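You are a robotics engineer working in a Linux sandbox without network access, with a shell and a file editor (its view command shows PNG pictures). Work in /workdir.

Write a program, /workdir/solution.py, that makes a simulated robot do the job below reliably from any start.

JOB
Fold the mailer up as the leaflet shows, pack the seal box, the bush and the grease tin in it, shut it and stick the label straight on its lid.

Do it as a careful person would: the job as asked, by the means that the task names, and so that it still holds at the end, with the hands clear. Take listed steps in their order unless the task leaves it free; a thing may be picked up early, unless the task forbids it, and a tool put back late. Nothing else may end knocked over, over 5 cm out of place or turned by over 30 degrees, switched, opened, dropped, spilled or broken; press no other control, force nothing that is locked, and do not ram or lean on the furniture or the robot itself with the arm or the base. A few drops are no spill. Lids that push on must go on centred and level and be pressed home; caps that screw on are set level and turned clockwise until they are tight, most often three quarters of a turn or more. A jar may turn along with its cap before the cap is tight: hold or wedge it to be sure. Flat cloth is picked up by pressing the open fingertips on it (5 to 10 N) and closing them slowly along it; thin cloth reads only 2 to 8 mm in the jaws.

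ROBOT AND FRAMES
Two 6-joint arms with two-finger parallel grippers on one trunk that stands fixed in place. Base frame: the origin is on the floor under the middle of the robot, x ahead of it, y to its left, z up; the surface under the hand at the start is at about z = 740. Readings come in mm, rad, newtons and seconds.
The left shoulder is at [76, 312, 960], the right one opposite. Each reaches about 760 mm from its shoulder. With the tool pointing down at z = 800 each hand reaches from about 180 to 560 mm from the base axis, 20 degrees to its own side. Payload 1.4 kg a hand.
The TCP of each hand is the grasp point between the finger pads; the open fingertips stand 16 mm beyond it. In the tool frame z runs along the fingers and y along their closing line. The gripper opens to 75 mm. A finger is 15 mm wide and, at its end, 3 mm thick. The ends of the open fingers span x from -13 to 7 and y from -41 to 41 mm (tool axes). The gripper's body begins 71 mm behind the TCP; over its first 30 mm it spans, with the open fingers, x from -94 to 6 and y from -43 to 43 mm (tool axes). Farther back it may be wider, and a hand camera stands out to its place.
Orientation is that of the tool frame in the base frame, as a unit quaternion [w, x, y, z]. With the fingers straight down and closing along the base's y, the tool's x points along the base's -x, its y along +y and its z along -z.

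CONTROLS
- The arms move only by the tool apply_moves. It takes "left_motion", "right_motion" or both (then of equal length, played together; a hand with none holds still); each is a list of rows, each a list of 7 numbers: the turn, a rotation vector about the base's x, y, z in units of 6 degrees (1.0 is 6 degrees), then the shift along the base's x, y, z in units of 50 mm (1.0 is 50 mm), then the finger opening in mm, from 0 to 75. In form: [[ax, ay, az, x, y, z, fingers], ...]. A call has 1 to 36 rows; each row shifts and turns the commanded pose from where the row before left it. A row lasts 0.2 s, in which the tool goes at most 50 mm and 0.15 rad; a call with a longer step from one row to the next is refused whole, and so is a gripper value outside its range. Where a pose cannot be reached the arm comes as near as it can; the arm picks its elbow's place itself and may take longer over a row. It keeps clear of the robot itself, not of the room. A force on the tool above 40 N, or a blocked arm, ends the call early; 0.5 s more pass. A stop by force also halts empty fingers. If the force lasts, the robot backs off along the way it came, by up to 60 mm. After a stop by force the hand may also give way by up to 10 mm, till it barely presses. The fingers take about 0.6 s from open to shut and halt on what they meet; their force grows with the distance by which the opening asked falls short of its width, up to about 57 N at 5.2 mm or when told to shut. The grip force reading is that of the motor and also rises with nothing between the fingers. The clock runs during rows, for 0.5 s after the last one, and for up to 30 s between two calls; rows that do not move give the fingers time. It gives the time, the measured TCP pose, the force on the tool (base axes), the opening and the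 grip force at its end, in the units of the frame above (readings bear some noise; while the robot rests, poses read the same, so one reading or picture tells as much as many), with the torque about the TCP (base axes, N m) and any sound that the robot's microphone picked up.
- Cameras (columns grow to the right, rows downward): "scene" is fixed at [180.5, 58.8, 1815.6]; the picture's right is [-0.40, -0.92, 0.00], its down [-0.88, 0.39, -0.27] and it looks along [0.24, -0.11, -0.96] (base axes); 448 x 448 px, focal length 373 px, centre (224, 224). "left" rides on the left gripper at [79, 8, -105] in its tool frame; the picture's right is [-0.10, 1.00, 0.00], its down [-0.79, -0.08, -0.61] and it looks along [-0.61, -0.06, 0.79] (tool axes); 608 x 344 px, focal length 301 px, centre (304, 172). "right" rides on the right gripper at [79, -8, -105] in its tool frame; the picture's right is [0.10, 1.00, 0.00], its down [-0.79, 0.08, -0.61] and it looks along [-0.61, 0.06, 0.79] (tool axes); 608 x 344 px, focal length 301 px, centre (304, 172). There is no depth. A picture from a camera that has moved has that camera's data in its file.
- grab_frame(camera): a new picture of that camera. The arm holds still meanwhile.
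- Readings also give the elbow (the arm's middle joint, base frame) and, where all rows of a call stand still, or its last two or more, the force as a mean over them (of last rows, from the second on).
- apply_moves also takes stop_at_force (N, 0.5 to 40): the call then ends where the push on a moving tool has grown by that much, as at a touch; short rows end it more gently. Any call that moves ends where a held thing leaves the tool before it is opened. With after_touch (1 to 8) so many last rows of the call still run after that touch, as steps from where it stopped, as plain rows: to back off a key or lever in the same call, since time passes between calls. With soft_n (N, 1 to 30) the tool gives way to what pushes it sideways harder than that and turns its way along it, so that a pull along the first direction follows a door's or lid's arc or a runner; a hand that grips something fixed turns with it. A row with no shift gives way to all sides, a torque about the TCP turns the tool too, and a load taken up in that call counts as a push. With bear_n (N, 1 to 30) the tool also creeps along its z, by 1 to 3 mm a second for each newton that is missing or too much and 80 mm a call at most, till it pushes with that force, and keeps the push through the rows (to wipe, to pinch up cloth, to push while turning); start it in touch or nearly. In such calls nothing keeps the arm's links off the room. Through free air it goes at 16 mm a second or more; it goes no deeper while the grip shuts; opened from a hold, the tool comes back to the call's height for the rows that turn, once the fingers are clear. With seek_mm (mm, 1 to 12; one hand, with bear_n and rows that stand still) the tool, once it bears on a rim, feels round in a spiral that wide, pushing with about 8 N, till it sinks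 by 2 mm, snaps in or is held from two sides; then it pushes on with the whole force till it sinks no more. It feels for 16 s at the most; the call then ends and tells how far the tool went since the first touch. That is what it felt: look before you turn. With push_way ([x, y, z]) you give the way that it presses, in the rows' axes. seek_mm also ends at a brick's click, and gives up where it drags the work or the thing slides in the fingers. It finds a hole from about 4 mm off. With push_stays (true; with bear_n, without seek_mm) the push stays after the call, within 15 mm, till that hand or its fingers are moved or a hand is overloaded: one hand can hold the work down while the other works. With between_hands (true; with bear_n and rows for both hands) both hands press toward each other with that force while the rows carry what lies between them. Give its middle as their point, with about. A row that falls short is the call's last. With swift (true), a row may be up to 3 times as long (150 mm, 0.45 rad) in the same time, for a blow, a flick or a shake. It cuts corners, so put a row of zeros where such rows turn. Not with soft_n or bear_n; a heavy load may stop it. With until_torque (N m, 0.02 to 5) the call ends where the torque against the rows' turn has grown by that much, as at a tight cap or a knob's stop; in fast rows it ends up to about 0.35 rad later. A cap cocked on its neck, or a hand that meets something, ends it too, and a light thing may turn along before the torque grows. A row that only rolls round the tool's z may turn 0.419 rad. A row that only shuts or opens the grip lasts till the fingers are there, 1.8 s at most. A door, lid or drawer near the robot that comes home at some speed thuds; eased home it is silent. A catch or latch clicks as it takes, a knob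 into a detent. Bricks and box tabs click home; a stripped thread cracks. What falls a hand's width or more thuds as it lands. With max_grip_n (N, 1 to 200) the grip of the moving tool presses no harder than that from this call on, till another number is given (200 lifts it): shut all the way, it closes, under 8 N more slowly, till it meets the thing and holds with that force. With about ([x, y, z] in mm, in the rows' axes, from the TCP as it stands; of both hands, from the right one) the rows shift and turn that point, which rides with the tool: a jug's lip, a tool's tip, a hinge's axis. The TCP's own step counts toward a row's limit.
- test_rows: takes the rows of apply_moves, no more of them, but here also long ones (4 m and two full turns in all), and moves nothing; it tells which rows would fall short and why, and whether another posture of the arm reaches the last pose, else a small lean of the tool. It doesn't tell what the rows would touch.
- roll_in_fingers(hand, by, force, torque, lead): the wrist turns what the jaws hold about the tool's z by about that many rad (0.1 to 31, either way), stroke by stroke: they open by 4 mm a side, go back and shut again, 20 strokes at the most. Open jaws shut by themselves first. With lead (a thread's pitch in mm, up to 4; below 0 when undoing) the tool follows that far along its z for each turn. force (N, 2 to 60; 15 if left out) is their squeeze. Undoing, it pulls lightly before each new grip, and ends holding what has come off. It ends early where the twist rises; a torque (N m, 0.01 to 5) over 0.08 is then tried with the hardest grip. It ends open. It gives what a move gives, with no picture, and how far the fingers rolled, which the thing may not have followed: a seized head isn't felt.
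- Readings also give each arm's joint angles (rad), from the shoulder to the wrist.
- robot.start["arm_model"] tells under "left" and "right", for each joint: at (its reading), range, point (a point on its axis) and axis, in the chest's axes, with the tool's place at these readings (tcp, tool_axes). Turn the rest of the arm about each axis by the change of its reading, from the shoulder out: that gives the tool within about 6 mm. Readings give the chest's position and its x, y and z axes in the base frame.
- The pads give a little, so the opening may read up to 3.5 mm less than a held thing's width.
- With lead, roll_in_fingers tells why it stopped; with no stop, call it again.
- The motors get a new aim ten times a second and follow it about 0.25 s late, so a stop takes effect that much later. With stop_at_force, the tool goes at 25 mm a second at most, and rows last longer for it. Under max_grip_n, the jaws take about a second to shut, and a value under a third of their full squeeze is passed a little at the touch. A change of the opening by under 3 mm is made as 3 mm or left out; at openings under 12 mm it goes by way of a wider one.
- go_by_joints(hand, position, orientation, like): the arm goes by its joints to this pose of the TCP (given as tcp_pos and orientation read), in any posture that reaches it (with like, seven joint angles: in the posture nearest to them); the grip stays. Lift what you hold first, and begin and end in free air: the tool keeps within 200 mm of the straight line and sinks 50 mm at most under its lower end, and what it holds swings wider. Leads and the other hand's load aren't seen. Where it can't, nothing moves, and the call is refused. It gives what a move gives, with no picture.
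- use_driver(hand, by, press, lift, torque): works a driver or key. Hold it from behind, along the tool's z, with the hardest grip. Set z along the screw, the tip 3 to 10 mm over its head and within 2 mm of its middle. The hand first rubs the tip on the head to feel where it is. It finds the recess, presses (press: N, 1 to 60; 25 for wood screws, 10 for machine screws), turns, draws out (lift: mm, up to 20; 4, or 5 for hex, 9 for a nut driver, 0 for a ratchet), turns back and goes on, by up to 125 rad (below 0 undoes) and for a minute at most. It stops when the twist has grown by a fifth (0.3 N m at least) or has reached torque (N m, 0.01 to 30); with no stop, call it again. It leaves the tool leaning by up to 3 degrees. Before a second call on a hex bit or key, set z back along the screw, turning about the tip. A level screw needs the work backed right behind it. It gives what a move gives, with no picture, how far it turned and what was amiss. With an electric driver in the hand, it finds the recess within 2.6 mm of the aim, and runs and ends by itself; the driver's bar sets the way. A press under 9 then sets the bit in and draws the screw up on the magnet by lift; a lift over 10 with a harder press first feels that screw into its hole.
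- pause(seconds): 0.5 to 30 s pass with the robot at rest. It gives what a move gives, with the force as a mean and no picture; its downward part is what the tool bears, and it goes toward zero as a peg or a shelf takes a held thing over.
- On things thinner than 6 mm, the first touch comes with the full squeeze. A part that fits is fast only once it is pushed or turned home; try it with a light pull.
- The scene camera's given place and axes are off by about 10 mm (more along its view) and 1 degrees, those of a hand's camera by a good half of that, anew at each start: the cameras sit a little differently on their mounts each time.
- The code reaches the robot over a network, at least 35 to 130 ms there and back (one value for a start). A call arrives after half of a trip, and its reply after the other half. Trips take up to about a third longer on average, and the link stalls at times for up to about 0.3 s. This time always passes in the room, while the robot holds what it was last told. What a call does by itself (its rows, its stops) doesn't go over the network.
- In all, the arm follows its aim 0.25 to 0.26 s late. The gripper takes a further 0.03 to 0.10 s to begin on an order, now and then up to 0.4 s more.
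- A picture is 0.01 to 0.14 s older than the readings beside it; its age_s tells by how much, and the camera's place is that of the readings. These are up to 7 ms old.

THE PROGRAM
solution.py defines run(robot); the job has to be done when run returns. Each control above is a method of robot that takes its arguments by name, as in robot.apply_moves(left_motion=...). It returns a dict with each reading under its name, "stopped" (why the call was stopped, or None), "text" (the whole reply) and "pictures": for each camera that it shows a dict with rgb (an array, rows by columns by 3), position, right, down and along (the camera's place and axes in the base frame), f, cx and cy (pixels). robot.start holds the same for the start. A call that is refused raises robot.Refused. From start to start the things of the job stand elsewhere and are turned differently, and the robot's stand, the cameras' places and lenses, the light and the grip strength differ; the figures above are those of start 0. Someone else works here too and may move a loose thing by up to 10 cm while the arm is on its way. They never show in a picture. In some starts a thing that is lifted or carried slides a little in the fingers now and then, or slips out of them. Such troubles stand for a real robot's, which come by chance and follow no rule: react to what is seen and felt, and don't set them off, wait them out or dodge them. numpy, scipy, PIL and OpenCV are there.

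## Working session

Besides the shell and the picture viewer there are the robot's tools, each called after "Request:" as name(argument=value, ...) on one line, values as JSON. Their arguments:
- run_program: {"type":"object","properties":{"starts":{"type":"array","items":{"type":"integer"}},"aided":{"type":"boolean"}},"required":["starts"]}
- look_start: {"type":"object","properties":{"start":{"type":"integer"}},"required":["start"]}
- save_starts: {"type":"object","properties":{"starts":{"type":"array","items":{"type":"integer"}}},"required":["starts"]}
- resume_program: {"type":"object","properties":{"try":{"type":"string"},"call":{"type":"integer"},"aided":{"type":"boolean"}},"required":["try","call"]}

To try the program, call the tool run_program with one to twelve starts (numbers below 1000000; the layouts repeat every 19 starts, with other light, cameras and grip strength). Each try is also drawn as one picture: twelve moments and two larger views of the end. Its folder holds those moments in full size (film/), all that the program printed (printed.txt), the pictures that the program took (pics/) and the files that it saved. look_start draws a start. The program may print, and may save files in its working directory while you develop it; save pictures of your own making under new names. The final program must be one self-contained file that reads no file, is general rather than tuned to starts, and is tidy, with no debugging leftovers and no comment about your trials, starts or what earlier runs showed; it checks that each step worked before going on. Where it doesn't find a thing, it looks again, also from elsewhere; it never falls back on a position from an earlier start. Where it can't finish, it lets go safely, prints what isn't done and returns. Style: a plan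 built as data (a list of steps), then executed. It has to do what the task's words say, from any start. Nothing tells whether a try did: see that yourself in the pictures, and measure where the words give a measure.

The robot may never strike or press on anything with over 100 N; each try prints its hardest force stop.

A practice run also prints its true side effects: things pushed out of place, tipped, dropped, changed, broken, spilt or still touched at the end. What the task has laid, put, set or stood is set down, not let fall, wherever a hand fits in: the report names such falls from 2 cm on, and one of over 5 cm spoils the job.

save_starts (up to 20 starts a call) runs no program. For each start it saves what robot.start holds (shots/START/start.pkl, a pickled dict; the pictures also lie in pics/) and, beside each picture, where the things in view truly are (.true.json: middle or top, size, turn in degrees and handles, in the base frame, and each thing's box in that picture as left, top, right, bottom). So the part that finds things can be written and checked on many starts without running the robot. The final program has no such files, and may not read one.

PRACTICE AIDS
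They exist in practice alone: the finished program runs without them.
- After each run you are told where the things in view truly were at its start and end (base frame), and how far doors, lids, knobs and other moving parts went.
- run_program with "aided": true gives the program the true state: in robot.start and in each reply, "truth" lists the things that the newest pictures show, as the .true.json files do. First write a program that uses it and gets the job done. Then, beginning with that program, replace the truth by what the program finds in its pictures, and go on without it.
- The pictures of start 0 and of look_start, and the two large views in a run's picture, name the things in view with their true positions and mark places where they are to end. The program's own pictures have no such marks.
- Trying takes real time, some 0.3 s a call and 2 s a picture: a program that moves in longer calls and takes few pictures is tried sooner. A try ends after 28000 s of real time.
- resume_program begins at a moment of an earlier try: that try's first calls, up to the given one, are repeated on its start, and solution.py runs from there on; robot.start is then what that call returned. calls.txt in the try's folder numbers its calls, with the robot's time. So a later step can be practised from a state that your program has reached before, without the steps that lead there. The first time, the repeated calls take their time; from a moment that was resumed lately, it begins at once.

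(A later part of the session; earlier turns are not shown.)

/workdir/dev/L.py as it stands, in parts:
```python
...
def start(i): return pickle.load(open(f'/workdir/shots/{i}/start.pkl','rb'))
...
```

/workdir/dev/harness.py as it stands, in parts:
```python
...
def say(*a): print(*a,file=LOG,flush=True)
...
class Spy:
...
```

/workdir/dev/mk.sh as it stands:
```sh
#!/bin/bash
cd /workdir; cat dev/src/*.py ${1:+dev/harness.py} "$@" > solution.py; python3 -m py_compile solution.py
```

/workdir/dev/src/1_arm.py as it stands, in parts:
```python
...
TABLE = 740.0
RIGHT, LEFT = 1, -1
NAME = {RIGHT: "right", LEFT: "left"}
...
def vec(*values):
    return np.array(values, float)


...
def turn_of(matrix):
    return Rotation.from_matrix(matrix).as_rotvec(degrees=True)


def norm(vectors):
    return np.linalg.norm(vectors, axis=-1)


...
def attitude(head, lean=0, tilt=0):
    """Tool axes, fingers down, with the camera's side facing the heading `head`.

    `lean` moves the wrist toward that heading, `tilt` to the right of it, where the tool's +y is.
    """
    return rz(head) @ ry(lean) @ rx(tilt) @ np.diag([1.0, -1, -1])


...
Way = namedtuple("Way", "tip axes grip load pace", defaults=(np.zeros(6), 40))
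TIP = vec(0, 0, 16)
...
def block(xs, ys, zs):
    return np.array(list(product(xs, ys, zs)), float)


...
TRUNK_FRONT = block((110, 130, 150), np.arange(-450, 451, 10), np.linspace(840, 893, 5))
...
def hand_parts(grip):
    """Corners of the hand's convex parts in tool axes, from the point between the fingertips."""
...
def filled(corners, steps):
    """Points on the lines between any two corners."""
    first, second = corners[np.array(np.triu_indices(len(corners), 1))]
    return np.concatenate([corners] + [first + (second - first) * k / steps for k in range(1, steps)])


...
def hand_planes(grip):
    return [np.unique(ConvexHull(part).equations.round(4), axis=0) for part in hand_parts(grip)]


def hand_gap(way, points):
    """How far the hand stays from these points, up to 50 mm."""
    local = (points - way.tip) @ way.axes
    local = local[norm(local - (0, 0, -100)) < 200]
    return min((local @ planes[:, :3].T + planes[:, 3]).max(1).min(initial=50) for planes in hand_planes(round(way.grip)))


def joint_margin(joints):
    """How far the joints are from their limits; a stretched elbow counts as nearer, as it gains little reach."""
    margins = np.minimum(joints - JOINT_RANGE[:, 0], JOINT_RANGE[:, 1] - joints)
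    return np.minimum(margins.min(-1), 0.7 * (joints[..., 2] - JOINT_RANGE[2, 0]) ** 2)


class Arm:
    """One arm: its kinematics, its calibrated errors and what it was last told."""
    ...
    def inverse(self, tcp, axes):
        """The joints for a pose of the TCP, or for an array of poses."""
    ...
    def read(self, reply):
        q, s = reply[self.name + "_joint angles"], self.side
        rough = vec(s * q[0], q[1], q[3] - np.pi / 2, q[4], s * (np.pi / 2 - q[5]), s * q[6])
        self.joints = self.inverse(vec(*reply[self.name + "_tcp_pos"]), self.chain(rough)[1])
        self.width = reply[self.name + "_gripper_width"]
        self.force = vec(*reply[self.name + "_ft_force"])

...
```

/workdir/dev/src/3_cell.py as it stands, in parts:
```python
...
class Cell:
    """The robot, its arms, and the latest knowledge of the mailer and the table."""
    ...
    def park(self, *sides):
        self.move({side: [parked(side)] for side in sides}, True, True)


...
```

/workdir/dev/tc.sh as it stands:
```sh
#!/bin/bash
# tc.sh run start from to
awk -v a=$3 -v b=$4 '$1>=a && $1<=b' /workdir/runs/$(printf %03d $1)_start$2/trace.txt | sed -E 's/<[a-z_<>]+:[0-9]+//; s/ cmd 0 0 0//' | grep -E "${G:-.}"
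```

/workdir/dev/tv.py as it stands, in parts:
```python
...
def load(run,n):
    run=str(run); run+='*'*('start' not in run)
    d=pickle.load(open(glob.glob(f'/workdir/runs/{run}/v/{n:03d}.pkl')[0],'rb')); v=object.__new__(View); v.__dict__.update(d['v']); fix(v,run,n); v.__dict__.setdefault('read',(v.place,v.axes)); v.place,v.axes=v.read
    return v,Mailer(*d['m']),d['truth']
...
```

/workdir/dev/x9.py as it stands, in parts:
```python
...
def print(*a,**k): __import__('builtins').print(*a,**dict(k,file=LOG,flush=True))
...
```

```bash
cd /workdir; cat dev/lg.py; export V='^=.*ok|ready|^off| go \(|aim|sh [01.]+( [^B]*)?$|aside|click|raised in' W=170 N=30; dev/lg.py 74 0:556 1:524 6:472 10:526 12:372 16:382 17:533
```

```text
#!/usr/bin/env python3
"""lg.py run start[:from[:to]] ... ; env G=regex keep, V=regex drop, N=max lines"""
import sys,re,os
for a in sys.argv[2:]:
    s,lo,hi=(a.split(':')+['',''])[:3]; n=0; out=[]
    for l in open(f'/workdir/runs/{int(sys.argv[1]):03d}_start{s}/log.txt'):
        l=l.replace("'",'').replace('"','').rstrip()
        for p,q in((r'stops so far: \d+(, the hardest at \d+ N)?,? ?',''),(r'\[ +','['),(' +',' '),(r'\.( |\])',r'\1'),(r' \]',']'),('== call ','='),('Not done.*',''),('share','sh'),(r' out of reach, approached as far as the arm can: row \d+',''),('; the commanded pose.*',''),(r'send:\d+, move:\d+, ',''),(r' \(the readings are.*',''),(r', (attempt|make_room|carry_out):.*',']'),(r'-99/','/'),('the ',''),(r'\b(\d+\.\d)\b(?=[^\[]*\])',lambda m:str(round(float(m[1])))),('-0\\b','0')): l=re.sub(p,q,l)
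        m=re.match(r' ?(=|!! )?(\d+)',l); n=int(m[2]) if m else n
        if re.search(r'^ !! \d+ \[\]|raised in .carry',l) or not int(lo or 0)<=n<=int(hi or 1e6): continue
        if re.search(os.environ.get('G','.'),l) and not re.search(os.environ.get('V','^$'),l): out.append(l.strip()[:int(os.environ.get('W',150))])
    N=int(os.environ.get('N',70)); print('####',s,f'({len(out)} lines)'*(len(out)>N)); print('\n'.join(out[:N]))
#### 0 
=556 t=1129 pack bush FAILED
576 at [381 95 -83] err [2 1 -1] sh 0.89
585 slide [394 90 -84] [438 35 -84]
599 at [423 47 -83] err [0 0 0] sh 0.9 fw=89/89
634 at [424 47 -83] err [2 0 0] sh 0.88 rlw=92/92
669 at [425 50 -83] err [2 0 0] sh 0.89 llw=91/93
694 at [427 53 -84] err [-1 0 0] sh 0.91 l=/-11 tf=68/73
729 at [429 60 -77] err [-2 -1 -1] sh 0.9 bw=91/91 l=91/85 tf=88/88
=729 t=1464 shut lid FAILED
shut lid: left hand cannot reach there
742 at [387 39 -79] err [0 0 -1] sh 0.88 l=83/83 tf=96/90 llw=91/101 BAD
=742 t=1497 shut lid FAILED
shut lid: left hand cannot reach there
=756 t=1526 shut lid FAILED
756 slide [309 -107 -36] [450 -55 -66]
773 at [434 -50 -64] err [-6 -2 0] sh 0.9 rlw=92/102 llw=89/108 BAD
!! 782 [left hand (row 3: arm would meet robots body; short by 9 mm and 0.035 rad)]
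shut lid: an arm fell short
!! 783 [stopped in row 3 (right hand): force on tool passed its limit at 40 N
=791 t=1622 shut lid FAILED
Stopped: four tries to shut lid have failed
#### 1 
524 at [351 -52 -96] err [0 0 0] sh 0.87 fw=/89 bw=/89 lfe=/90 lbe=/90 llw=-2/0 low=90/90 lwt=82/82 liw=97/98
544 at [349 -54 -96] err [1 0 0] sh 0.88 lbe=90/90
569 at [349 -50 -96] err [0 0 0] sh 0.89 lfe=90/90
!! 579 [stopped in row 4 (left hand): held thing left tool
593 at [344 -76 -112] err [0 0 0] sh 0.85
!! 609 [left hand (row 6: arm would meet robots body; short by 19 mm and 0.07 rad)]
fold right lid wing in: an arm fell short
!! 610 [left hand (row 4: arm would meet robots body; short by 15 mm and 0 rad)]
617 at [298 -13 -106] err [-1 -1 0] sh 0.83 rlw=-1/-1
=617 t=1282 fold right lid wing in FAILED
617 slide [303 -15 -106] [438 50 -84]
!! 619 [left hand (row 18: arm would meet robots body; short by 7 mm and 0.105 rad)]
fold right lid wing in: an arm fell short
628 at [274 -32 -87] err [1 0 0] sh 0.79 rlw=-1/-2 llw=13/0 BAD
=628 t=1308 fold right lid wing in FAILED
628 slide [280 -33 -87] [438 50 -84]
!! 630 [left hand (row 21: arm would meet robots body; short by 7 mm and 0.122 rad)]
fold right lid wing in: an arm fell short
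639 at [274 -32 -87] err [1 0 0] sh 0.79 rlw=-1/-1 llw=13/0 BAD
=639 t=1336 fold right lid wing in FAILED
639 slide [280 -33 -87] [438 50 -84]
!! 641 [left hand (row 16: arm would meet robots body; short by 8 mm and 0.105 rad)]
fold right lid wing in: an arm fell short
650 at [274 -32 -87] err [1 0 1] sh 0.79 rlw=-1/-1 llw=13/0 BAD
=650 t=1360 fold right lid wing in FAILED
Stopped: four tries to fold right lid wing in have failed
#### 6 
472 at [430 126 -82] err [-2 1 0] sh 0.81 fw=/72 bw=/82 rfe=89/90 rbe=88/90 rlw=7/8 row=52/90 rwt=41/82 riw=68/98 BAD
=472 t=933 roll right inner wall in FAILED
!! 484 [stopped in row 2 (right hand): force on tool passed its limit at 40 N
512 at [432 120 -82] err [-4 2 0] sh 0.74 fw=/73 bw=/82 rfe=87/90 rbe=99/90 rlw=7/7 row=14/90 rwt=37/82 riw=62/98 lbe=86/86 BAD
=512 t=1019 roll right inner wall in FAILED
549 at [429 118 -82] err [-3 2 0] sh 0.77 fw=/72 bw=/81 rfe=89/90 rbe=93/90 rlw=7/8 row=/90 rwt=37/82 riw=62/98 BAD
=549 t=1124 roll right inner wall in FAILED
!! 577 [stopped in row 2 (right hand): force on tool passed its limit at 43 N
589 at [427 115 -83] err [-3 2 0] sh 0.74 fw=/72 bw=/81 rfe=88/90 rbe=94/90 rlw=7/7 row=13/90 rwt=37/82 riw=62/98 BAD
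=589 t=1205 roll right inner wall in FAILED
Stopped: four tries to roll right inner wall in have failed
#### 10 
526 at [440 22 -88] err [0 1 -1] sh 0.88
=533 t=1133 pack seal box FAILED
pack seal box: there is no room to take seal box
542 at [427 -96 -108] err [1 2 0] sh 0.71
=542 t=1140 pack seal box FAILED
pack seal box: there is no room to take seal box
550 at [426 -96 -108] err [-2 0 0] sh 0.81
=550 t=1178 pack seal box FAILED
pack seal box: there is no room to take seal box
558 at [426 -96 -108] err [-1 0 0] sh 0.88
=558 t=1191 pack seal box FAILED
Stopped: four tries to pack seal box have failed
#### 12 
372 at [403 7 -98] err [0 0 0] sh 0.96 bw=/62 lbe=98/98
372 slide [391 9 -97] [390 -40 -102]
389 at [404 -32 -101] err [-1 0 0] sh 0.97
410 at [404 -32 -101] err [-1 0 0] sh 0.96 fw=/59 lfe=94/95
433 at [402 -25 -99] err [-1 0 0] sh 0.95 fw=/71 rlw=0/0 row=49/50 rwt=6/8 riw=1/-2
473 at [401 -23 -99] err [1 0 0] sh 0.92 fw=/89 bw=/87 rfe=90/90 rbe=90/90 rlw=-1/-1 row=90/90 rwt=78/82 riw=101/98
503 at [392 -26 -98] err [1 0 0] sh 0.92 fw=/88 llw=-2/-1 low=50/50 lwt=9/8 liw=1/4
536 at [379 -33 -98] err [0 0 0] sh 0.89 fw=/89 bw=/89 lfe=/90 lbe=/90 llw=-2/-1 low=90/90 lwt=82/82 liw=98/98
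556 at [378 -35 -98] err [0 0 0] sh 0.88 lbe=90/90
=575 t=1173 pack seal box FAILED
pack seal box: there is no room to take seal box
606 at [391 -39 -81] err [0 1 0] sh 0.85
=606 t=1215 pack seal box FAILED
pack seal box: seal box is not to be seen
695 at [379 -3 -83] err [0 -1 -1] sh 0.87
=695 t=1337 pack seal box FAILED
pack seal box: seal box is not to be seen
724 at [381 -21 -91] err [-1 0 0] sh 0.86
=724 t=1381 pack seal box FAILED
Stopped: four tries to pack seal box have failed
#### 16 
!! 382 [stopped in row 5 (right hand): held thing left tool
401 at [415 30 -88] err [1 1 0] sh 0.91 fw=/87 bw=/88 rfe=90/90 rbe=90/90 rlw=-1/-2 row=90/90 rwt=81/82 riw=98/98
429 at [393 0 -86] err [0 2 0] sh 0.9 fw=/89 llw=-2/-1 low=/47 lwt=6/8 liw=1/5
461 at [383 -4 -89] err [1 1 -1] sh 0.89 fw=/88 bw=/89 lfe=/90 lbe=/90 llw=-2/-1 low=90/90 lwt=82/82 liw=97/98
481 at [383 -4 -89] err [2 1 0] sh 0.88
504 at [383 -18 -93] err [1 1 -1] sh 0.89
527 at [376 -50 -104] err [-1 0 -1] sh 0.87
573 at [376 -50 -105] err [2 0 0] sh 0.87 rlw=89/90
573 slide [386 -51 -105] [426 -55 -78]
587 at [415 -56 -80] err [-2 2 0] sh 0.87
622 at [415 -54 -79] err [2 1 0] sh 0.9 llw=90/90
647 at [417 -54 -79] err [-1 1 0] sh 0.9 l=/-12 tf=69/75
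682 at [417 -47 -76] err [-2 0 0] sh 0.89 fw=89/89 bw=91/90 l=91/85 tf=88/88
=682 t=1404 shut lid FAILED
!! 690 [left hand (row 5: arm would meet robots body; short by 8 mm and 0.017 rad)]
shut lid: an arm fell short
=699 t=1445 shut lid FAILED
!! 707 [left hand (row 6: arm would meet robots body; short by 4 mm and 0 rad)]
shut lid: an arm fell short
!! 722 [right hand (row 2: arm would meet robots body; short by 4 mm and 0 rad)]
stick label on: an arm fell short
=734 t=1539 stick label on FAILED
#### 17 
533 at [392 17 -85] err [0 -1 -1] sh 0.87 fw=/89 bw=/89 lfe=/90 lbe=/90 llw=-2/-1 low=90/90 lwt=83/82 liw=96/98
553 at [392 17 -85] err [0 -1 -1] sh 0.88 lfe=90/90
576 at [393 14 -88] err [0 0 0] sh 0.88
599 at [394 6 -89] err [0 0 0] sh 0.88
!! 623 [left hand (row 6: arm would meet robots body; short by 15 mm and 0.052 rad)]
fold right lid wing in: an arm fell short
!! 624 [left hand (row 4: arm would meet robots body; short by 15 mm and 0 rad)]
631 at [387 -56 -100] err [-1 1 -1] sh 0.86 rlw=-1/0
=631 t=1297 fold right lid wing in FAILED
666 at [388 -55 -101] err [0 -1 0] sh 0.88 rlw=91/91
666 slide [387 -65 -103] [426 5 -84]
680 at [422 13 -83] err [-1 -3 -1] sh 0.87
715 at [422 13 -83] err [0 -1 0] sh 0.87 llw=93/94
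740 at [423 14 -83] err [-3 -1 0] sh 0.9 l=/-11 tf=67/73
775 at [422 26 -77] err [-4 -2 0] sh 0.88 l=91/85 tf=88/88 llw=92/64 BAD
=775 t=1599 shut lid FAILED
shut lid: left hand cannot reach there
```

```bash
cd /workdir; dev/tc.sh 74 10 509 542 | cut -c1-130; dev/tc.sh 74 0 470 483 | cut -c1-130
```

```text
510 home:3 R at 149 -82 215 err -1 3 0 F 0 -2 -1 w 75 g 0
510 home:3 L at -151 -85 216 err -1 0 1 F 1 -1 0 w 75 g 0
511 park:1 R at 399 -166 189 err 1 -1 -1 F 0 -1 0 w 0 g 43
512 travel:12 L at -363 169 86 err 0 -2 1 F 0 1 1 w 69 g 0
514 lift:4 L at -406 202 35 err -1 3 -2 F 1 -5 1 w 69 g 0
515 lift:5 L at -404 199 10 err 1 0 3 F 0 0 -1 w 69 g 0
516 lift:6 L at -405 198 9 err 0 -1 2 F -1 -1 -1 w 45 g 8
517 lift:9 L at -405 197 41 err 0 -1 -1 F 0 -6 0 w 44 g 0
518 travel:12 L at -398 193 47 err -432 218 -88 F 0 4 0 w 6 g 0
519 travel:12 L at 34 -24 135 err 0 1 1 F 1 1 0 w 0 g 14
520 home:3 R at 148 -84 212 err -2 1 -3 F -1 1 1 w 75 g 0
520 home:3 L at -151 -86 215 err -1 -1 0 F -2 -2 0 w 75 g 0
523 look:4 R at 167 1 180 err 2 1 0 F 0 4 1 w 75 g 0
523 look:4 L at -164 2 182 err 1 2 2 F 1 3 0 w 75 g 0
527 park:1 R at 399 -165 190 err 0 -1 0 F -1 -2 0 w 0 g 42
528 travel:12 L at 6 -5 151 err -4 10 11 F 2 1 0 w 75 g 0
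530 travel:12 L at -19 -24 146 err 1 -9 -4 F 4 2 0 w 75 g 0
532 travel:12 L at 10 -15 136 err 0 0 -4 F 1 0 0 w 75 g 0
534 home:3 R at 150 -84 217 err 0 1 2 F 1 -1 -1 w 75 g 0
534 home:3 L at -147 -87 210 err 3 -2 -5 F -1 0 1 w 75 g 0
535 home:3 R at 148 -83 215 err -2 2 0 F -1 0 -1 w 75 g 0
535 home:3 L at -150 -86 212 err 0 -1 -3 F -1 0 0 w 75 g 0
538 look:4 R at 165 -1 179 err 0 -1 -1 F 0 3 1 w 75 g 0
538 look:4 L at -165 1 183 err 0 1 3 F -1 3 1 w 75 g 0
470 set_down:4 L at 38 -5 89 err 2 -1 1 F 1 1 0 w 45 g 11
471 set_down:5 L at 37 -3 11 err 1 1 3 F 3 2 -1 w 45 g 11
472 set_down:8 L at 35 -4 103 err -1 0 0 F 0 0 1 w 54 g 0
473 home:3 R at 148 -85 216 err -2 0 1 F -2 2 1 w 75 g 0
473 home:3 L at -150 -84 217 err 0 1 2 F 0 1 1 w 73 g 0
476 look:4 R at 166 2 180 err 1 2 0 F 0 1 0 w 75 g 0
476 look:4 L at -163 0 179 err 2 0 -1 F 0 3 1 w 73 g 0
480 park:1 R at 447 -163 189 err -1 -1 -1 F 0 -1 -1 w 0 g 43
481 travel:12 L at 10 -13 157 err 0 2 17 F 0 1 1 w 73 g 0
482 back_off:13 R at 451 -132 217 err 0 1 -2 F 0 2 1 w 18 g 0
483 home:3 R at 149 -83 216 err -1 2 1 F 0 1 0 w 75 g 0
483 home:3 L at -149 -83 214 err 1 2 -1 F 1 1 0 w 73 g 0
```

View /workdir/runs/074_start10/film.png

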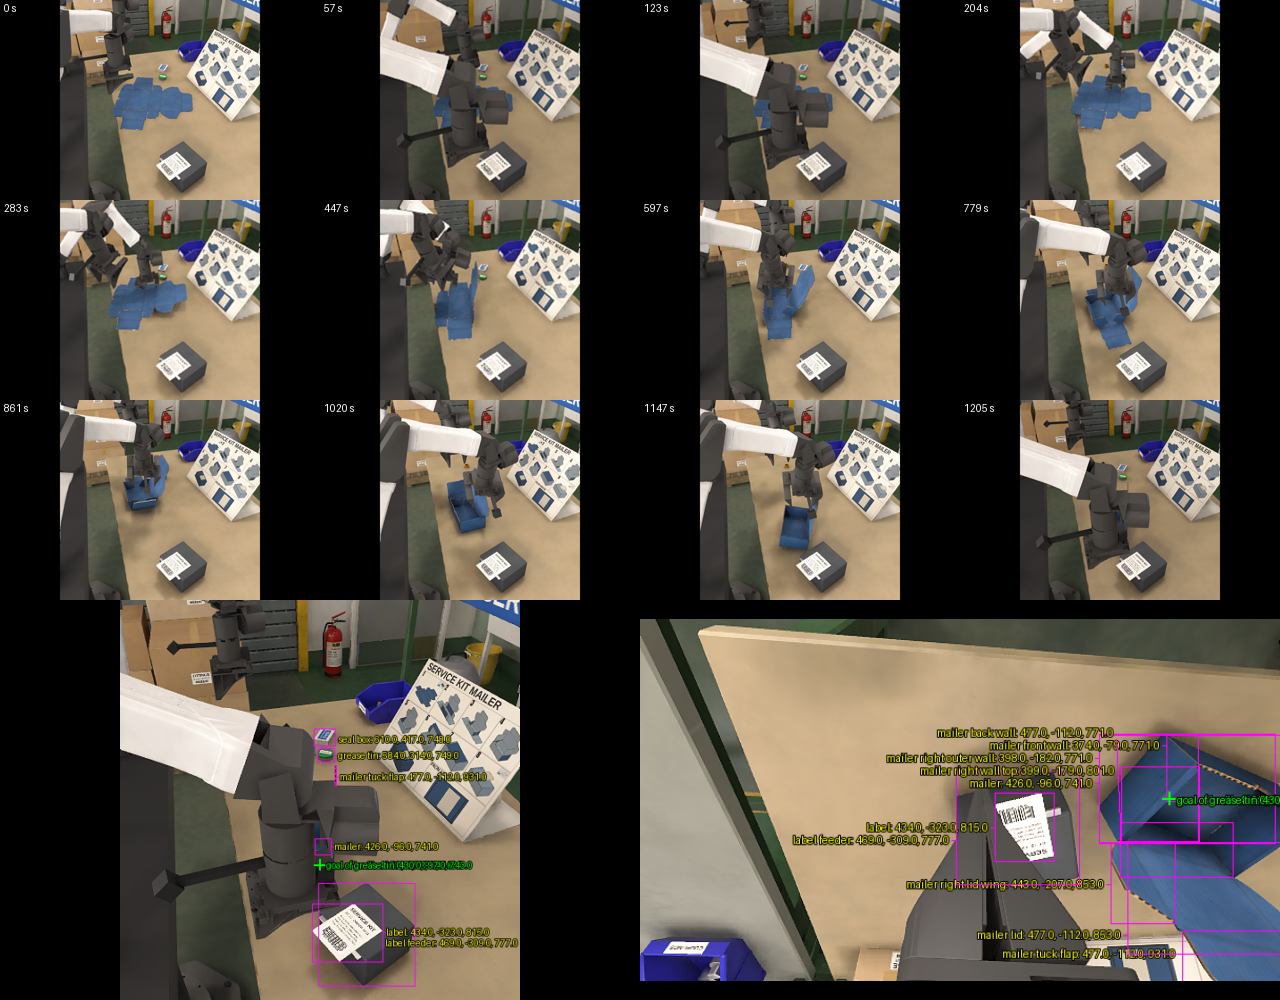

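```bash
cd /workdir; cat > dev/x10.py <<'EOF'
@guard
def run(robot):
    c=Cell(robot); rnd=np.random.default_rng(1); out=[]
    c.robot=Spy(robot); c.park(RIGHT,LEFT)
    for side,arm in c.arms.items():
        arm.errors=arm.errors*0; n=0
        while n<220:
            R=attitude(rnd.uniform(60,300),rnd.uniform(-50,55),rnd.uniform(-58,58)*(rnd.random()<.6))
            y,z=-side*rnd.uniform(-120,480),TABLE+rnd.uniform(0,1)**2*200+3
            xs=np.arange(480,150,-3.); ok=[joint_margin(arm.inverse(vec(x,y,z)-R@TIP,R))>.03 for x in xs]
            g=np.array([hand_gap(Way(vec(x,y,z),R,75),TRUNK_FRONT) for x in xs])
            good=np.array(ok)&(g>-15)
            if not good.any(): continue
            i0=good.argmax(); i1=i0+(np.r_[good[i0:],False]).argmin()
            if xs[i1-1]>420 or i1-i0<10: continue
            xs=xs[max(i0,i1-36):i1]; n+=1; grip=rnd.choice([0,75])
            tcp=vec(xs[0],y,z)-R@TIP
            rows=[[*turn_of(R@arm.sent[1].T)/6,*(tcp-arm.sent[0])/50,grip]]+[[0,0,0,-3/50,0,0,grip]]*(len(xs)-1)
            try: t=robot.test_rows(**{arm.name+'_motion':[[float(v) for v in r] for r in rows]})['text']
            except robot.Refused as e: t='REF '+str(e)
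            out.append((side,R,y,z,xs,grip,t))
    pickle.dump(out,open('trunk.pkl','wb'))
    for o in out[:4]: say(o[-1][:400])
EOF
dev/mk.sh dev/x10.py
```

```text
(no output)
```

Request:
run_program(starts=[0], aided=true)

```text
start 0: the program ran to its end; ended at 44 s after 441 calls; force stops 0; side effects: none; picture: runs/075_start0/film.png
truly, at the start (base frame, mm): mailer middle [348.0, -16.0, 741.0], turned -110.0 degrees; seal box middle [540.0, 325.0, 748.0], turned 172.0 degrees; mailer inside top [352.0, -17.0, 743.0], turned -110.0 degrees; bush middle [264.0, 166.0, 749.0], turned 145.0 degrees; grease tin middle [518.0, 163.0, 749.0], turned 98.0 degrees; label middle [491.0, -373.0, 815.0], turned -111.0 degrees; mailer right outer wall middle [307.0, -129.0, 741.0], turned to -0.0 degrees (shut 90.0, open 0.0); mailer right wall top middle [296.0, -160.0, 741.0], turned to 0.0 degrees (shut 90.0, open 0.0); mailer right front ear middle [233.0, -93.0, 741.0], turned to -0.0 degrees (shut 90.0, open 0.0); mailer right back ear middle [388.0, -148.0, 741.0], turned to 0.0 degrees (shut 90.0, open 0.0); mailer front wall middle [270.0, 12.0, 741.0], turned to 0.0 degrees (shut 90.0, open 0.0); mailer back wall middle [427.0, -44.0, 741.0], turned to -0.0 degrees (shut 90.0, open 0.0); mailer right inner wall middle [285.0, -190.0, 741.0], turned to 0.0 degrees (shut 90.0, open 0.0); mailer right lid wing middle [470.0, -167.0, 741.0], turned to 0.0 degrees (shut 90.0, open 0.0); mailer lid middle [504.0, -71.0, 741.0], turned to -0.0 degrees (shut 90.0, open 0.0); mailer left outer wall middle [389.0, 98.0, 741.0], turned to -0.0 degrees (shut 90.0, open 0.0)
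truly, at the end (base frame, mm): mailer middle [348.0, -16.0, 741.0], turned -110.0 degrees; seal box middle [540.0, 325.0, 748.0], turned 172.0 degrees; mailer inside top [352.0, -17.0, 743.0], turned -110.0 degrees; bush middle [264.0, 166.0, 749.0], turned 145.0 degrees; grease tin middle [518.0, 163.0, 749.0], turned 98.0 degrees; label middle [491.0, -373.0, 815.0], turned -111.0 degrees; mailer right inner wall middle [285.0, -190.0, 741.0], turned to 0.0 degrees (shut 90.0, open 0.0); label feeder middle [526.0, -387.0, 777.0], turned -111.0 degrees; mailer right wall top middle [296.0, -160.0, 741.0], turned to 0.0 degrees (shut 90.0, open 0.0); mailer left inner wall middle [410.0, 159.0, 741.0], turned to 0.0 degrees (shut 90.0, open 0.0); mailer right back ear middle [388.0, -148.0, 741.0], turned to 0.0 degrees (shut 90.0, open 0.0); mailer right outer wall middle [307.0, -129.0, 741.0], turned to -0.0 degrees (shut 90.0, open 0.0); mailer left front ear middle [308.0, 117.0, 741.0], turned to -0.0 degrees (shut 90.0, open 0.0); mailer left wall top middle [400.0, 129.0, 741.0], turned to 0.0 degrees (shut 90.0, open 0.0); mailer right lid wing middle [470.0, -167.0, 741.0], turned to 0.0 degrees (shut 90.0, open 0.0); mailer right front ear middle [233.0, -93.0, 741.0], turned to -0.0 degrees (shut 90.0, open 0.0)
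truly, parts that move: mailer right outer wall turns from 90 (shut) to 0 (open) degrees: -0 at the start, -0 to -0 on the way, -0 at the end; mailer right wall top turns from 90 (shut) to 0 (open) degrees: 0 at the start, 0 to 0 on the way, 0 at the end; mailer right front ear turns from 90 (shut) to 0 (open) degrees: -0 at the start, -0 to -0 on the way, -0 at the end; mailer right back ear turns from 90 (shut) to 0 (open) degrees: 0 at the start, 0 to 0 on the way, 0 at the end; mailer front wall turns from 90 (shut) to 0 (open) degrees: 0 at the start, 0 to 0 on the way, 0 at the end; mailer back wall turns from 90 (shut) to 0 (open) degrees: -0 at the start, -0 to -0 on the way, -0 at the end; mailer right inner wall turns from 90 (shut) to 0 (open) degrees: 0 at the start, 0 to 0 on the way, 0 at the end; mailer right lid wing turns from 90 (shut) to 0 (open) degrees: 0 at the start, 0 to 0 on the way, 0 at the end
```

```bash
cd /workdir; cat runs/075_start0/log.txt | cut -c1-400
```

```text
right hand would fall short: row 7, 8, 9, 10, 11, 12, 13, 14, 15, 16, 17, 18, 19, 20, 21, 22, 23, 24, 25, 26, 27, 28, 29, 30, 31, 32, 33, 34, 35, 36 (row 7: the arm would meet the robot's body; short by 4.0 mm and 0.0 rad; no clear posture reaches the last pose from here)
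right hand would fall short: row 31, 32, 33, 34, 35, 36 (row 31: the arm would meet the robot's body; short by 6.0 mm and 0.0 rad; no clear posture reaches the last pose from here; it does with the tool turned by [-0.209, 0.471, -0.052] rad about the base axes)
right hand would fall short: row 33, 34, 35, 36 (row 33: the arm would meet the robot's body; short by 4.0 mm and 0.0 rad; no clear posture reaches the last pose from here; it does with the tool turned by [-0.105, 0.227, -0.035] rad about the base axes)
every row is in reach
```

```bash
cd /workdir; cat > dev/tk.py <<'EOF'
import pickle,re,glob
exec(''.join(open(f).read() for f in sorted(glob.glob('/workdir/dev/src/*.py'))))
np.set_printoptions(precision=1,suppress=True,linewidth=200)
D=pickle.load(open('runs/075_start0/trunk.pkl','rb')); st=pickle.load(open('shots/0/start.pkl','rb')); A={s:Arm(s,st) for s in NAME}
why=Counter(); B=[]; FREE=[]
for side,R,y,z,xs,grip,t in D:
    m=re.search(r'\(row (\d+): ([^;]*); short by ([\d.]+)',t); why[m[2] if m else t[:40]]+=1
    if m and 'body' in m[2] and int(m[1])>1: B.append((side,R,vec(xs[int(m[1])-1]+float(m[3]),y,z),grip))
    elif not m and 'every' in t: FREE.append((side,R,vec(xs[-1],y,z),grip))
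if __name__=='__main__':
    print(why)
    TF=block(np.arange(100,151,5),np.arange(-450,451,5),np.linspace(840,893,12))
    def gaps(R,tip,g):
        local=(TF-tip)@R; local=local[norm(local-(0,0,-100))<250]
        return np.array([(local@p[:,:3].T+p[:,3]).max(1).min(initial=99) for p in hand_planes(g)])
    PN=['f+t','f+r','f-t','f-r','body','wrist','cam']; T={}
    for side,R,tip,grip in B:
        g=gaps(R,tip,75); T.setdefault((PN[g.argmin()],side,int(grip)),[]).append(round(g.min()))
    for k in sorted(T): print(k,sorted(T[k]))
    print('free',sorted((round(g.min()),PN[g.argmin()]) for s,R,tip,_ in FREE for g in [gaps(R,tip,75)])[:25])
EOF
python3 dev/tk.py
```

```text
Counter({"the arm would meet the robot's body": 257, 'every row is in reach': 183})
('body', -1, 0) [-12, -12, -8, -7, -7, -6, -5, -4, -4, -3, -2, -2, -2, -2, -2, -1, -1, -1, 0, 0, 1, 2, 5, 7, 11]
('body', -1, 75) [-13, -9, -9, -8, -8, -8, -7, -7, -6, -6, -5, -5, -4, -4, -2, -2, -2, -2, -2, -1, 1, 4, 6]
('body', 1, 0) [-8, -8, -6, -4, -4, -4, -3, -2, -2, 1, 2, 2, 4, 4, 11, 11]
('body', 1, 75) [-11, -10, -10, -7, -5, -5, -5, -4, -4, -4, -3, -2, -2, -1, 1, 8]
('cam', -1, 0) [-15, -15, -14, -14, -13, -9, -8, -4, -2, -1, 1, 1, 2, 2, 2, 13, 18, 21, 23]
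('cam', -1, 75) [-15, -14, -14, -14, -14, -14, -13, -13, -7, -5, 8, 10, 13, 13, 26, 31, 31, 42]
('cam', 1, 0) [-14, -14, -14, -13, -12, -10, -5, 5, 6, 7, 10, 10, 12, 15, 24, 26, 30, 35]
('cam', 1, 75) [-15, -14, -14, -14, -7, -5, -1, 0, 9, 10, 10, 10, 20, 22, 23, 24, 63, 67]
('f+r', -1, 0) [-7, -1, 0]
('f+r', -1, 75) [-6, -5, 0, 6]
('f+r', 1, 0) [-9, -9, -7, -6, -6, -5, -2, -2]
('f+r', 1, 75) [-9, -8, -7, 5]
('f+t', -1, 0) [-4, 0, 2, 7]
('f+t', -1, 75) [-3, 10]
('f+t', 1, 0) [0, 12, 15, 15]
('f+t', 1, 75) [-3, -1, 9]
('f-r', -1, 0) [-8, -6, -6, -6, -6, -5, 0]
('f-r', 1, 0) [-8, -8, -5, 5, 8, 11, 17]
('f-r', 1, 75) [-7, -4]
('f-t', -1, 0) [-3, -3, -2, 0, 12, 14, 18]
('f-t', -1, 75) [-3, 0, 0]
('f-t', 1, 0) [-2]
('f-t', 1, 75) [-3, -2, 6, 14]
('wrist', -1, 0) [-7, -5, -1, 0, 32]
('wrist', -1, 75) [-9, -8, -2, 1, 4, 10, 15, 23]
('wrist', 1, 0) [-10, -4, -3, 1, 1, 3, 3, 5, 17, 18]
('wrist', 1, 75) [-5, 0, 24]
free [(-17, 'body'), (-17, 'body'), (-17, 'wrist'), (-16, 'body'), (-16, 'body'), (-16, 'body'), (-15, 'body'), (-15, 'body'), (-15, 'body'), (-15, 'body'), (-15, 'wrist'), (-14, 'body'), (-14, 'body'), (-14, 'body'), (-14, 'body'), (-14, 'body'), (-14, 'body'), (-14, 'body'), (-14, 'body'), (-14, 'body'), (-14, 'cam'), (-14, 'wrist'), (-13, 'body'), (-13, 'body'), (-13, 'body')]
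```

```bash
cd /workdir; cat > /tmp/a.py <<'EOF'
__name__='x'
exec(open('dev/tk.py').read())
TF=block(np.arange(100,151,5),np.arange(-450,451,5),np.linspace(840,893,12))
def gaps(R,tip,g):
    local=(TF-tip)@R; local=local[norm(local-(0,0,-100))<250]
    return np.array([(local@p[:,:3].T+p[:,3]).max(1).min(initial=99) for p in hand_planes(g)])
img=np.full((700,1300,3),255,'u1')
def P(x,z,k): return (int(k*430+(x-60)*2),int((1090-z)*2))
for k in range(3): cv2.rectangle(img,P(60,893,k),P(150,840,k),(0,0,0))
rows=[]
for side,R,tip,grip in B:
    g=gaps(R,tip,75)
    if g.argmin()==6:
        c=tip+R@(vec(81,0,-115)-TIP); cv2.circle(img,P(c[0],c[2],0),3,(0,0,255) if abs(c[1])>225 else (255,0,0),-1)
        cv2.circle(img,(int(430+(c[0]-60)*2),int(350-c[1]*.6)),3,(0,0,255) if c[2]>920 else (0,160,0) if c[2]>830 else (255,0,0),-1)
    if g.argmin() in(0,2):
        c=tip+R@vec(0,39*(1-g.argmin()),0); cv2.circle(img,P(c[0],c[2],2),3,(0,0,255) if abs(c[1])>225 else (255,0,0),-1)
cv2.imwrite('tmp/a.png',img)
EOF
python3 /tmp/a.py
```

```text
(no output)
```

View /workdir/tmp/a.png

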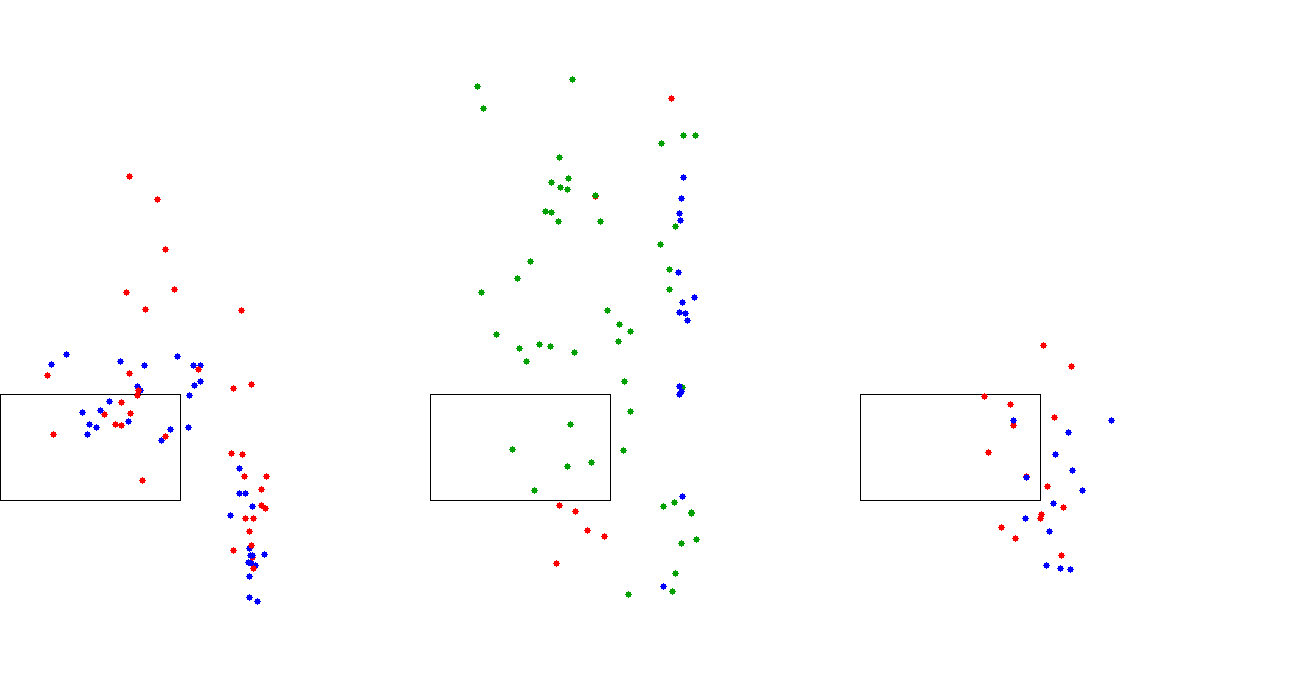

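```bash
cd /workdir; cat > /tmp/a.py <<'EOF'
__name__='x'
exec(open('dev/tk.py').read())
from scipy.optimize import differential_evolution,minimize
parts=[filled(p,4) for p in hand_parts(75)]; lab=np.concatenate([[k]*len(p) for k,p in enumerate(parts)]); C=np.concatenate(parts)
lab=np.array([0,1,0,1,2,3,4])[lab]
PB=np.array([C@R.T+t for s,R,t,g in B]); PF=np.array([C@R.T+t for s,R,t,g in FREE])
def box(P,lo,hi):
    d=np.maximum(lo-P,P-hi); return norm(d.clip(0))+d.max(-1).clip(max=0)
def dist(P,x):
    Q=np.stack([P[...,0],abs(P[...,1]),P[...,2]],-1)
    return np.array([box(Q,vec(-100,-900,x[1]),vec(x[0],x[3],x[2])),box(Q,vec(-100,300-x[5],800),vec(x[4],300+x[5],x[6])),box(Q,vec(-100,-900,x[10]),vec(x[7],x[8],x[9]))])-x[11:][lab]
def f(x): return np.r_[dist(PB,x).min((0,2)),dist(PF,x).min((0,2)).clip(max=0),x[11:]*.2]
best=[]
for x0 in([160,780,840,450,100,50,1000,80,200,1100,700],[150,800,850,400,110,40,900,90,450,900,800],[150,600,830,450,100,60,1000,60,450,1200,700]):
    r=least_squares(f,np.r_[x0,5,0,0,0,5],loss='soft_l1',f_scale=2,max_nfev=40); best.append((r.cost,r.x)); print(round(r.cost),r.x)
x=min(best,key=lambda b:b[0])[1]; d=dist(PB,x); T={}
for k in range(len(B)):
    i,j=np.unravel_index(d[:,k].argmin(),d[:,k].shape); T.setdefault((int(i),int(lab[j])),[]).append(round(d[i,k,j]))
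for k in sorted(T): print(k,len(T[k]),np.percentile(T[k],[0,10,50,90,100]))
print(np.sort(dist(PF,x).min((0,2)))[:6])
EOF
time python3 /tmp/a.py
```

```text
1976 [  163.    791.8   858.8   443.    258.2     6.9  1192.6    99.5 -1863.6  1063.4   686.4   -14.1   -18.    -17.1    -6.6    -5.7]
2191 [  171.7   783.2   865.8   444.2   119.1    69.4  1002.4   103.9    64.2   871.  -1172.7   -22.6   -25.3   -25.4   -16.5   -11.9]
3218 [  211.5   600.    910.7   483.1   160.4    87.1  1085.6    88.8 -1637.3  1200.    700.    -69.3   -64.5   -68.4   -59.3   -53.5]
(0, 0) 56 [-17.  -12.5   0.5  15.   32. ]
(0, 1) 10 [-9.  -7.2  0.  16.1 17. ]
(0, 2) 70 [-7.  -4.1  0.   6.  19. ]
(0, 3) 10 [-7.  -6.1 -2.5  3.1  4. ]
(0, 4) 47 [-13.   -6.6   2.    6.4  13. ]
(1, 0) 2 [14.  14.7 17.5 20.3 21. ]
(1, 2) 3 [10.  10.  10.  10.8 11. ]
(1, 3) 24 [0.  0.  1.  3.7 6. ]
(1, 4) 20 [-1. -1. -1.  1. 30.]
[-11.1 -10.7  -8.   -7.7  -6.8  -4.5]
real	2m42.231s
user	2m19.133s
sys	0m23.257s
```

```bash
cd /workdir; cat > dev/x10.py <<'EOF'
@guard
def run(robot):
    c=Cell(robot); out=[]
    c.robot=Spy(robot); c.park(RIGHT,LEFT); side=RIGHT; arm=c.arms[side]; R=attitude(180,8)
    def probe(R,y,z,x0):
        xs=x0-np.arange(36)*6.; tcp=vec(xs[0],y,z)-R@TIP
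        rows=[[*turn_of(R@arm.sent[1].T)/6,*(tcp-arm.sent[0])/50,75]]+[[0,0,0,-6/50,0,0,75]]*35
        try: t=robot.test_rows(**{arm.name+'_motion':[[float(v) for v in r] for r in rows]})['text']
        except robot.Refused as e: t='REF '+str(e)
        out.append((side,R,y,z,xs,75,t))
    off=R@(vec(79,0,-105)-TIP)
    for y in(0,-60,-120,-180,-220,-250,-280,-310,-340,-370,-400,-440,-480,-520):
        for z in(700,740,760,780,800,820,840,855,870,885,900,920,950,980,1020): probe(R,y,z-off[2],240-off[0])
    pickle.dump(out,open('trunk.pkl','wb'))
EOF
dev/mk.sh dev/x10.py
```

```text
(no output)
```

Request:
run_program(starts=[0], aided=true)

```text
start 0: the program ran to its end; ended at 13 s after 211 calls; force stops 0; side effects: none; picture: runs/076_start0/film.png
truly, at the start (base frame, mm): mailer middle [348.0, -16.0, 741.0], turned -110.0 degrees; seal box middle [540.0, 325.0, 748.0], turned 172.0 degrees; mailer inside top [352.0, -17.0, 743.0], turned -110.0 degrees; bush middle [264.0, 166.0, 749.0], turned 145.0 degrees; grease tin middle [518.0, 163.0, 749.0], turned 98.0 degrees; label middle [491.0, -373.0, 815.0], turned -111.0 degrees; mailer right outer wall middle [307.0, -129.0, 741.0], turned to -0.0 degrees (shut 90.0, open 0.0); mailer right wall top middle [296.0, -160.0, 741.0], turned to 0.0 degrees (shut 90.0, open 0.0); mailer right front ear middle [233.0, -93.0, 741.0], turned to -0.0 degrees (shut 90.0, open 0.0); mailer right back ear middle [388.0, -148.0, 741.0], turned to 0.0 degrees (shut 90.0, open 0.0); mailer front wall middle [270.0, 12.0, 741.0], turned to 0.0 degrees (shut 90.0, open 0.0); mailer back wall middle [427.0, -44.0, 741.0], turned to -0.0 degrees (shut 90.0, open 0.0); mailer right inner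 wall middle [285.0, -190.0, 741.0], turned to 0.0 degrees (shut 90.0, open 0.0); mailer right lid wing middle [470.0, -167.0, 741.0], turned to 0.0 degrees (shut 90.0, open 0.0); mailer lid middle [504.0, -71.0, 741.0], turned to -0.0 degrees (shut 90.0, open 0.0); mailer left outer wall middle [389.0, 98.0, 741.0], turned to -0.0 degrees (shut 90.0, open 0.0)
truly, at the end (base frame, mm): mailer middle [348.0, -16.0, 741.0], turned -110.0 degrees; seal box middle [540.0, 325.0, 748.0], turned 172.0 degrees; mailer inside top [352.0, -17.0, 743.0], turned -110.0 degrees; bush middle [264.0, 166.0, 749.0], turned 145.0 degrees; grease tin middle [518.0, 163.0, 749.0], turned 98.0 degrees; label middle [491.0, -373.0, 815.0], turned -111.0 degrees; mailer right inner wall middle [285.0, -190.0, 741.0], turned to 0.0 degrees (shut 90.0, open 0.0); label feeder middle [526.0, -387.0, 777.0], turned -111.0 degrees; mailer right wall top middle [296.0, -160.0, 741.0], turned to 0.0 degrees (shut 90.0, open 0.0); mailer left inner wall middle [410.0, 159.0, 741.0], turned to 0.0 degrees (shut 90.0, open 0.0); mailer right back ear middle [388.0, -148.0, 741.0], turned to 0.0 degrees (shut 90.0, open 0.0); mailer right outer wall middle [307.0, -129.0, 741.0], turned to -0.0 degrees (shut 90.0, open 0.0); mailer left front ear middle [308.0, 117.0, 741.0], turned to -0.0 degrees (shut 90.0, open 0.0); mailer left wall top middle [400.0, 129.0, 741.0], turned to 0.0 degrees (shut 90.0, open 0.0); mailer right lid wing middle [470.0, -167.0, 741.0], turned to 0.0 degrees (shut 90.0, open 0.0); mailer right front ear middle [233.0, -93.0, 741.0], turned to -0.0 degrees (shut 90.0, open 0.0)
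truly, parts that move: mailer right outer wall turns from 90 (shut) to 0 (open) degrees: -0 at the start, -0 to -0 on the way, -0 at the end; mailer right wall top turns from 90 (shut) to 0 (open) degrees: 0 at the start, 0 to 0 on the way, 0 at the end; mailer right front ear turns from 90 (shut) to 0 (open) degrees: -0 at the start, -0 to -0 on the way, -0 at the end; mailer right back ear turns from 90 (shut) to 0 (open) degrees: 0 at the start, 0 to 0 on the way, 0 at the end; mailer front wall turns from 90 (shut) to 0 (open) degrees: 0 at the start, 0 to 0 on the way, 0 at the end; mailer back wall turns from 90 (shut) to 0 (open) degrees: -0 at the start, -0 to -0 on the way, -0 at the end; mailer right inner wall turns from 90 (shut) to 0 (open) degrees: 0 at the start, 0 to 0 on the way, 0 at the end; mailer right lid wing turns from 90 (shut) to 0 (open) degrees: 0 at the start, 0 to 0 on the way, 0 at the end
```

```bash
cd /workdir; cat > /tmp/a.py <<'EOF'
__name__='x'
exec(open('dev/tk.py').read())
D=pickle.load(open('runs/076_start0/trunk.pkl','rb')); T={}
for side,R,y,z,xs,grip,t in D:
    off=R@(vec(79,0,-105)-TIP); m=re.search(r'\(row (\d+): ([^;]*); short by ([\d.]+)',t)
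    T.setdefault(round(z+off[2]),[]).append('   -' if not m else f"{xs[int(m[1])-1]+float(m[3])+off[0]:3.0f}"+(' ' if 'body' in m[2] else '*'))
print('    ',*[f'{y:4d}' for y in(0,-60,-120,-180,-220,-250,-280,-310,-340,-370,-400,-440,-480,-520)])
for z in sorted(T)[::-1]: print(f'{z:4d}',*T[z])
EOF
python3 /tmp/a.py
```

```text
        0  -60 -120 -180 -220 -250 -280 -310 -340 -370 -400 -440 -480 -520
1020    -    -    -    -    -  83  112  118   86     -    -    -    -    -
 980    -    -    -    -  36  131  141  144  124   44     -    -    -    -
 950  78   78   78   79   95  142  150  151  133   79   79     -    -    -
 920  82   82   83   82   82  139  148  147  128   83   83   83     -    -
 900  85   86   85   86   88  122  133  133  114   86   86   86     -    -
 885  87   88   88   88  106  117  123  127  118  102   88   88     -    -
 870  89   89   89   98  119  126  128  130  126  117   94   90     -    -
 855 178  177  177  178  178  178  178  178  178  178  178   89     -    -
 840 191  191  190  191  191  191  191  191  191  191  191   89     -    -
 820 191  191  190  190  191  191  191  191  191  191  191   89     -    -
 800 190  191  191  190  191  191  191  191  191  191  191   80     -    -
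 780 190  191  191  190  190  191  191  191  191  191  191   78     -    -
 760 152  146  140  141  135  135  135  129  129  129  129   81     -    -
 740 115   96   95   93   90   91   91   90   89   89   92   82     -    -
 700 115  101  103  104  106  106  106  106  104  103  100   98   68     -
```

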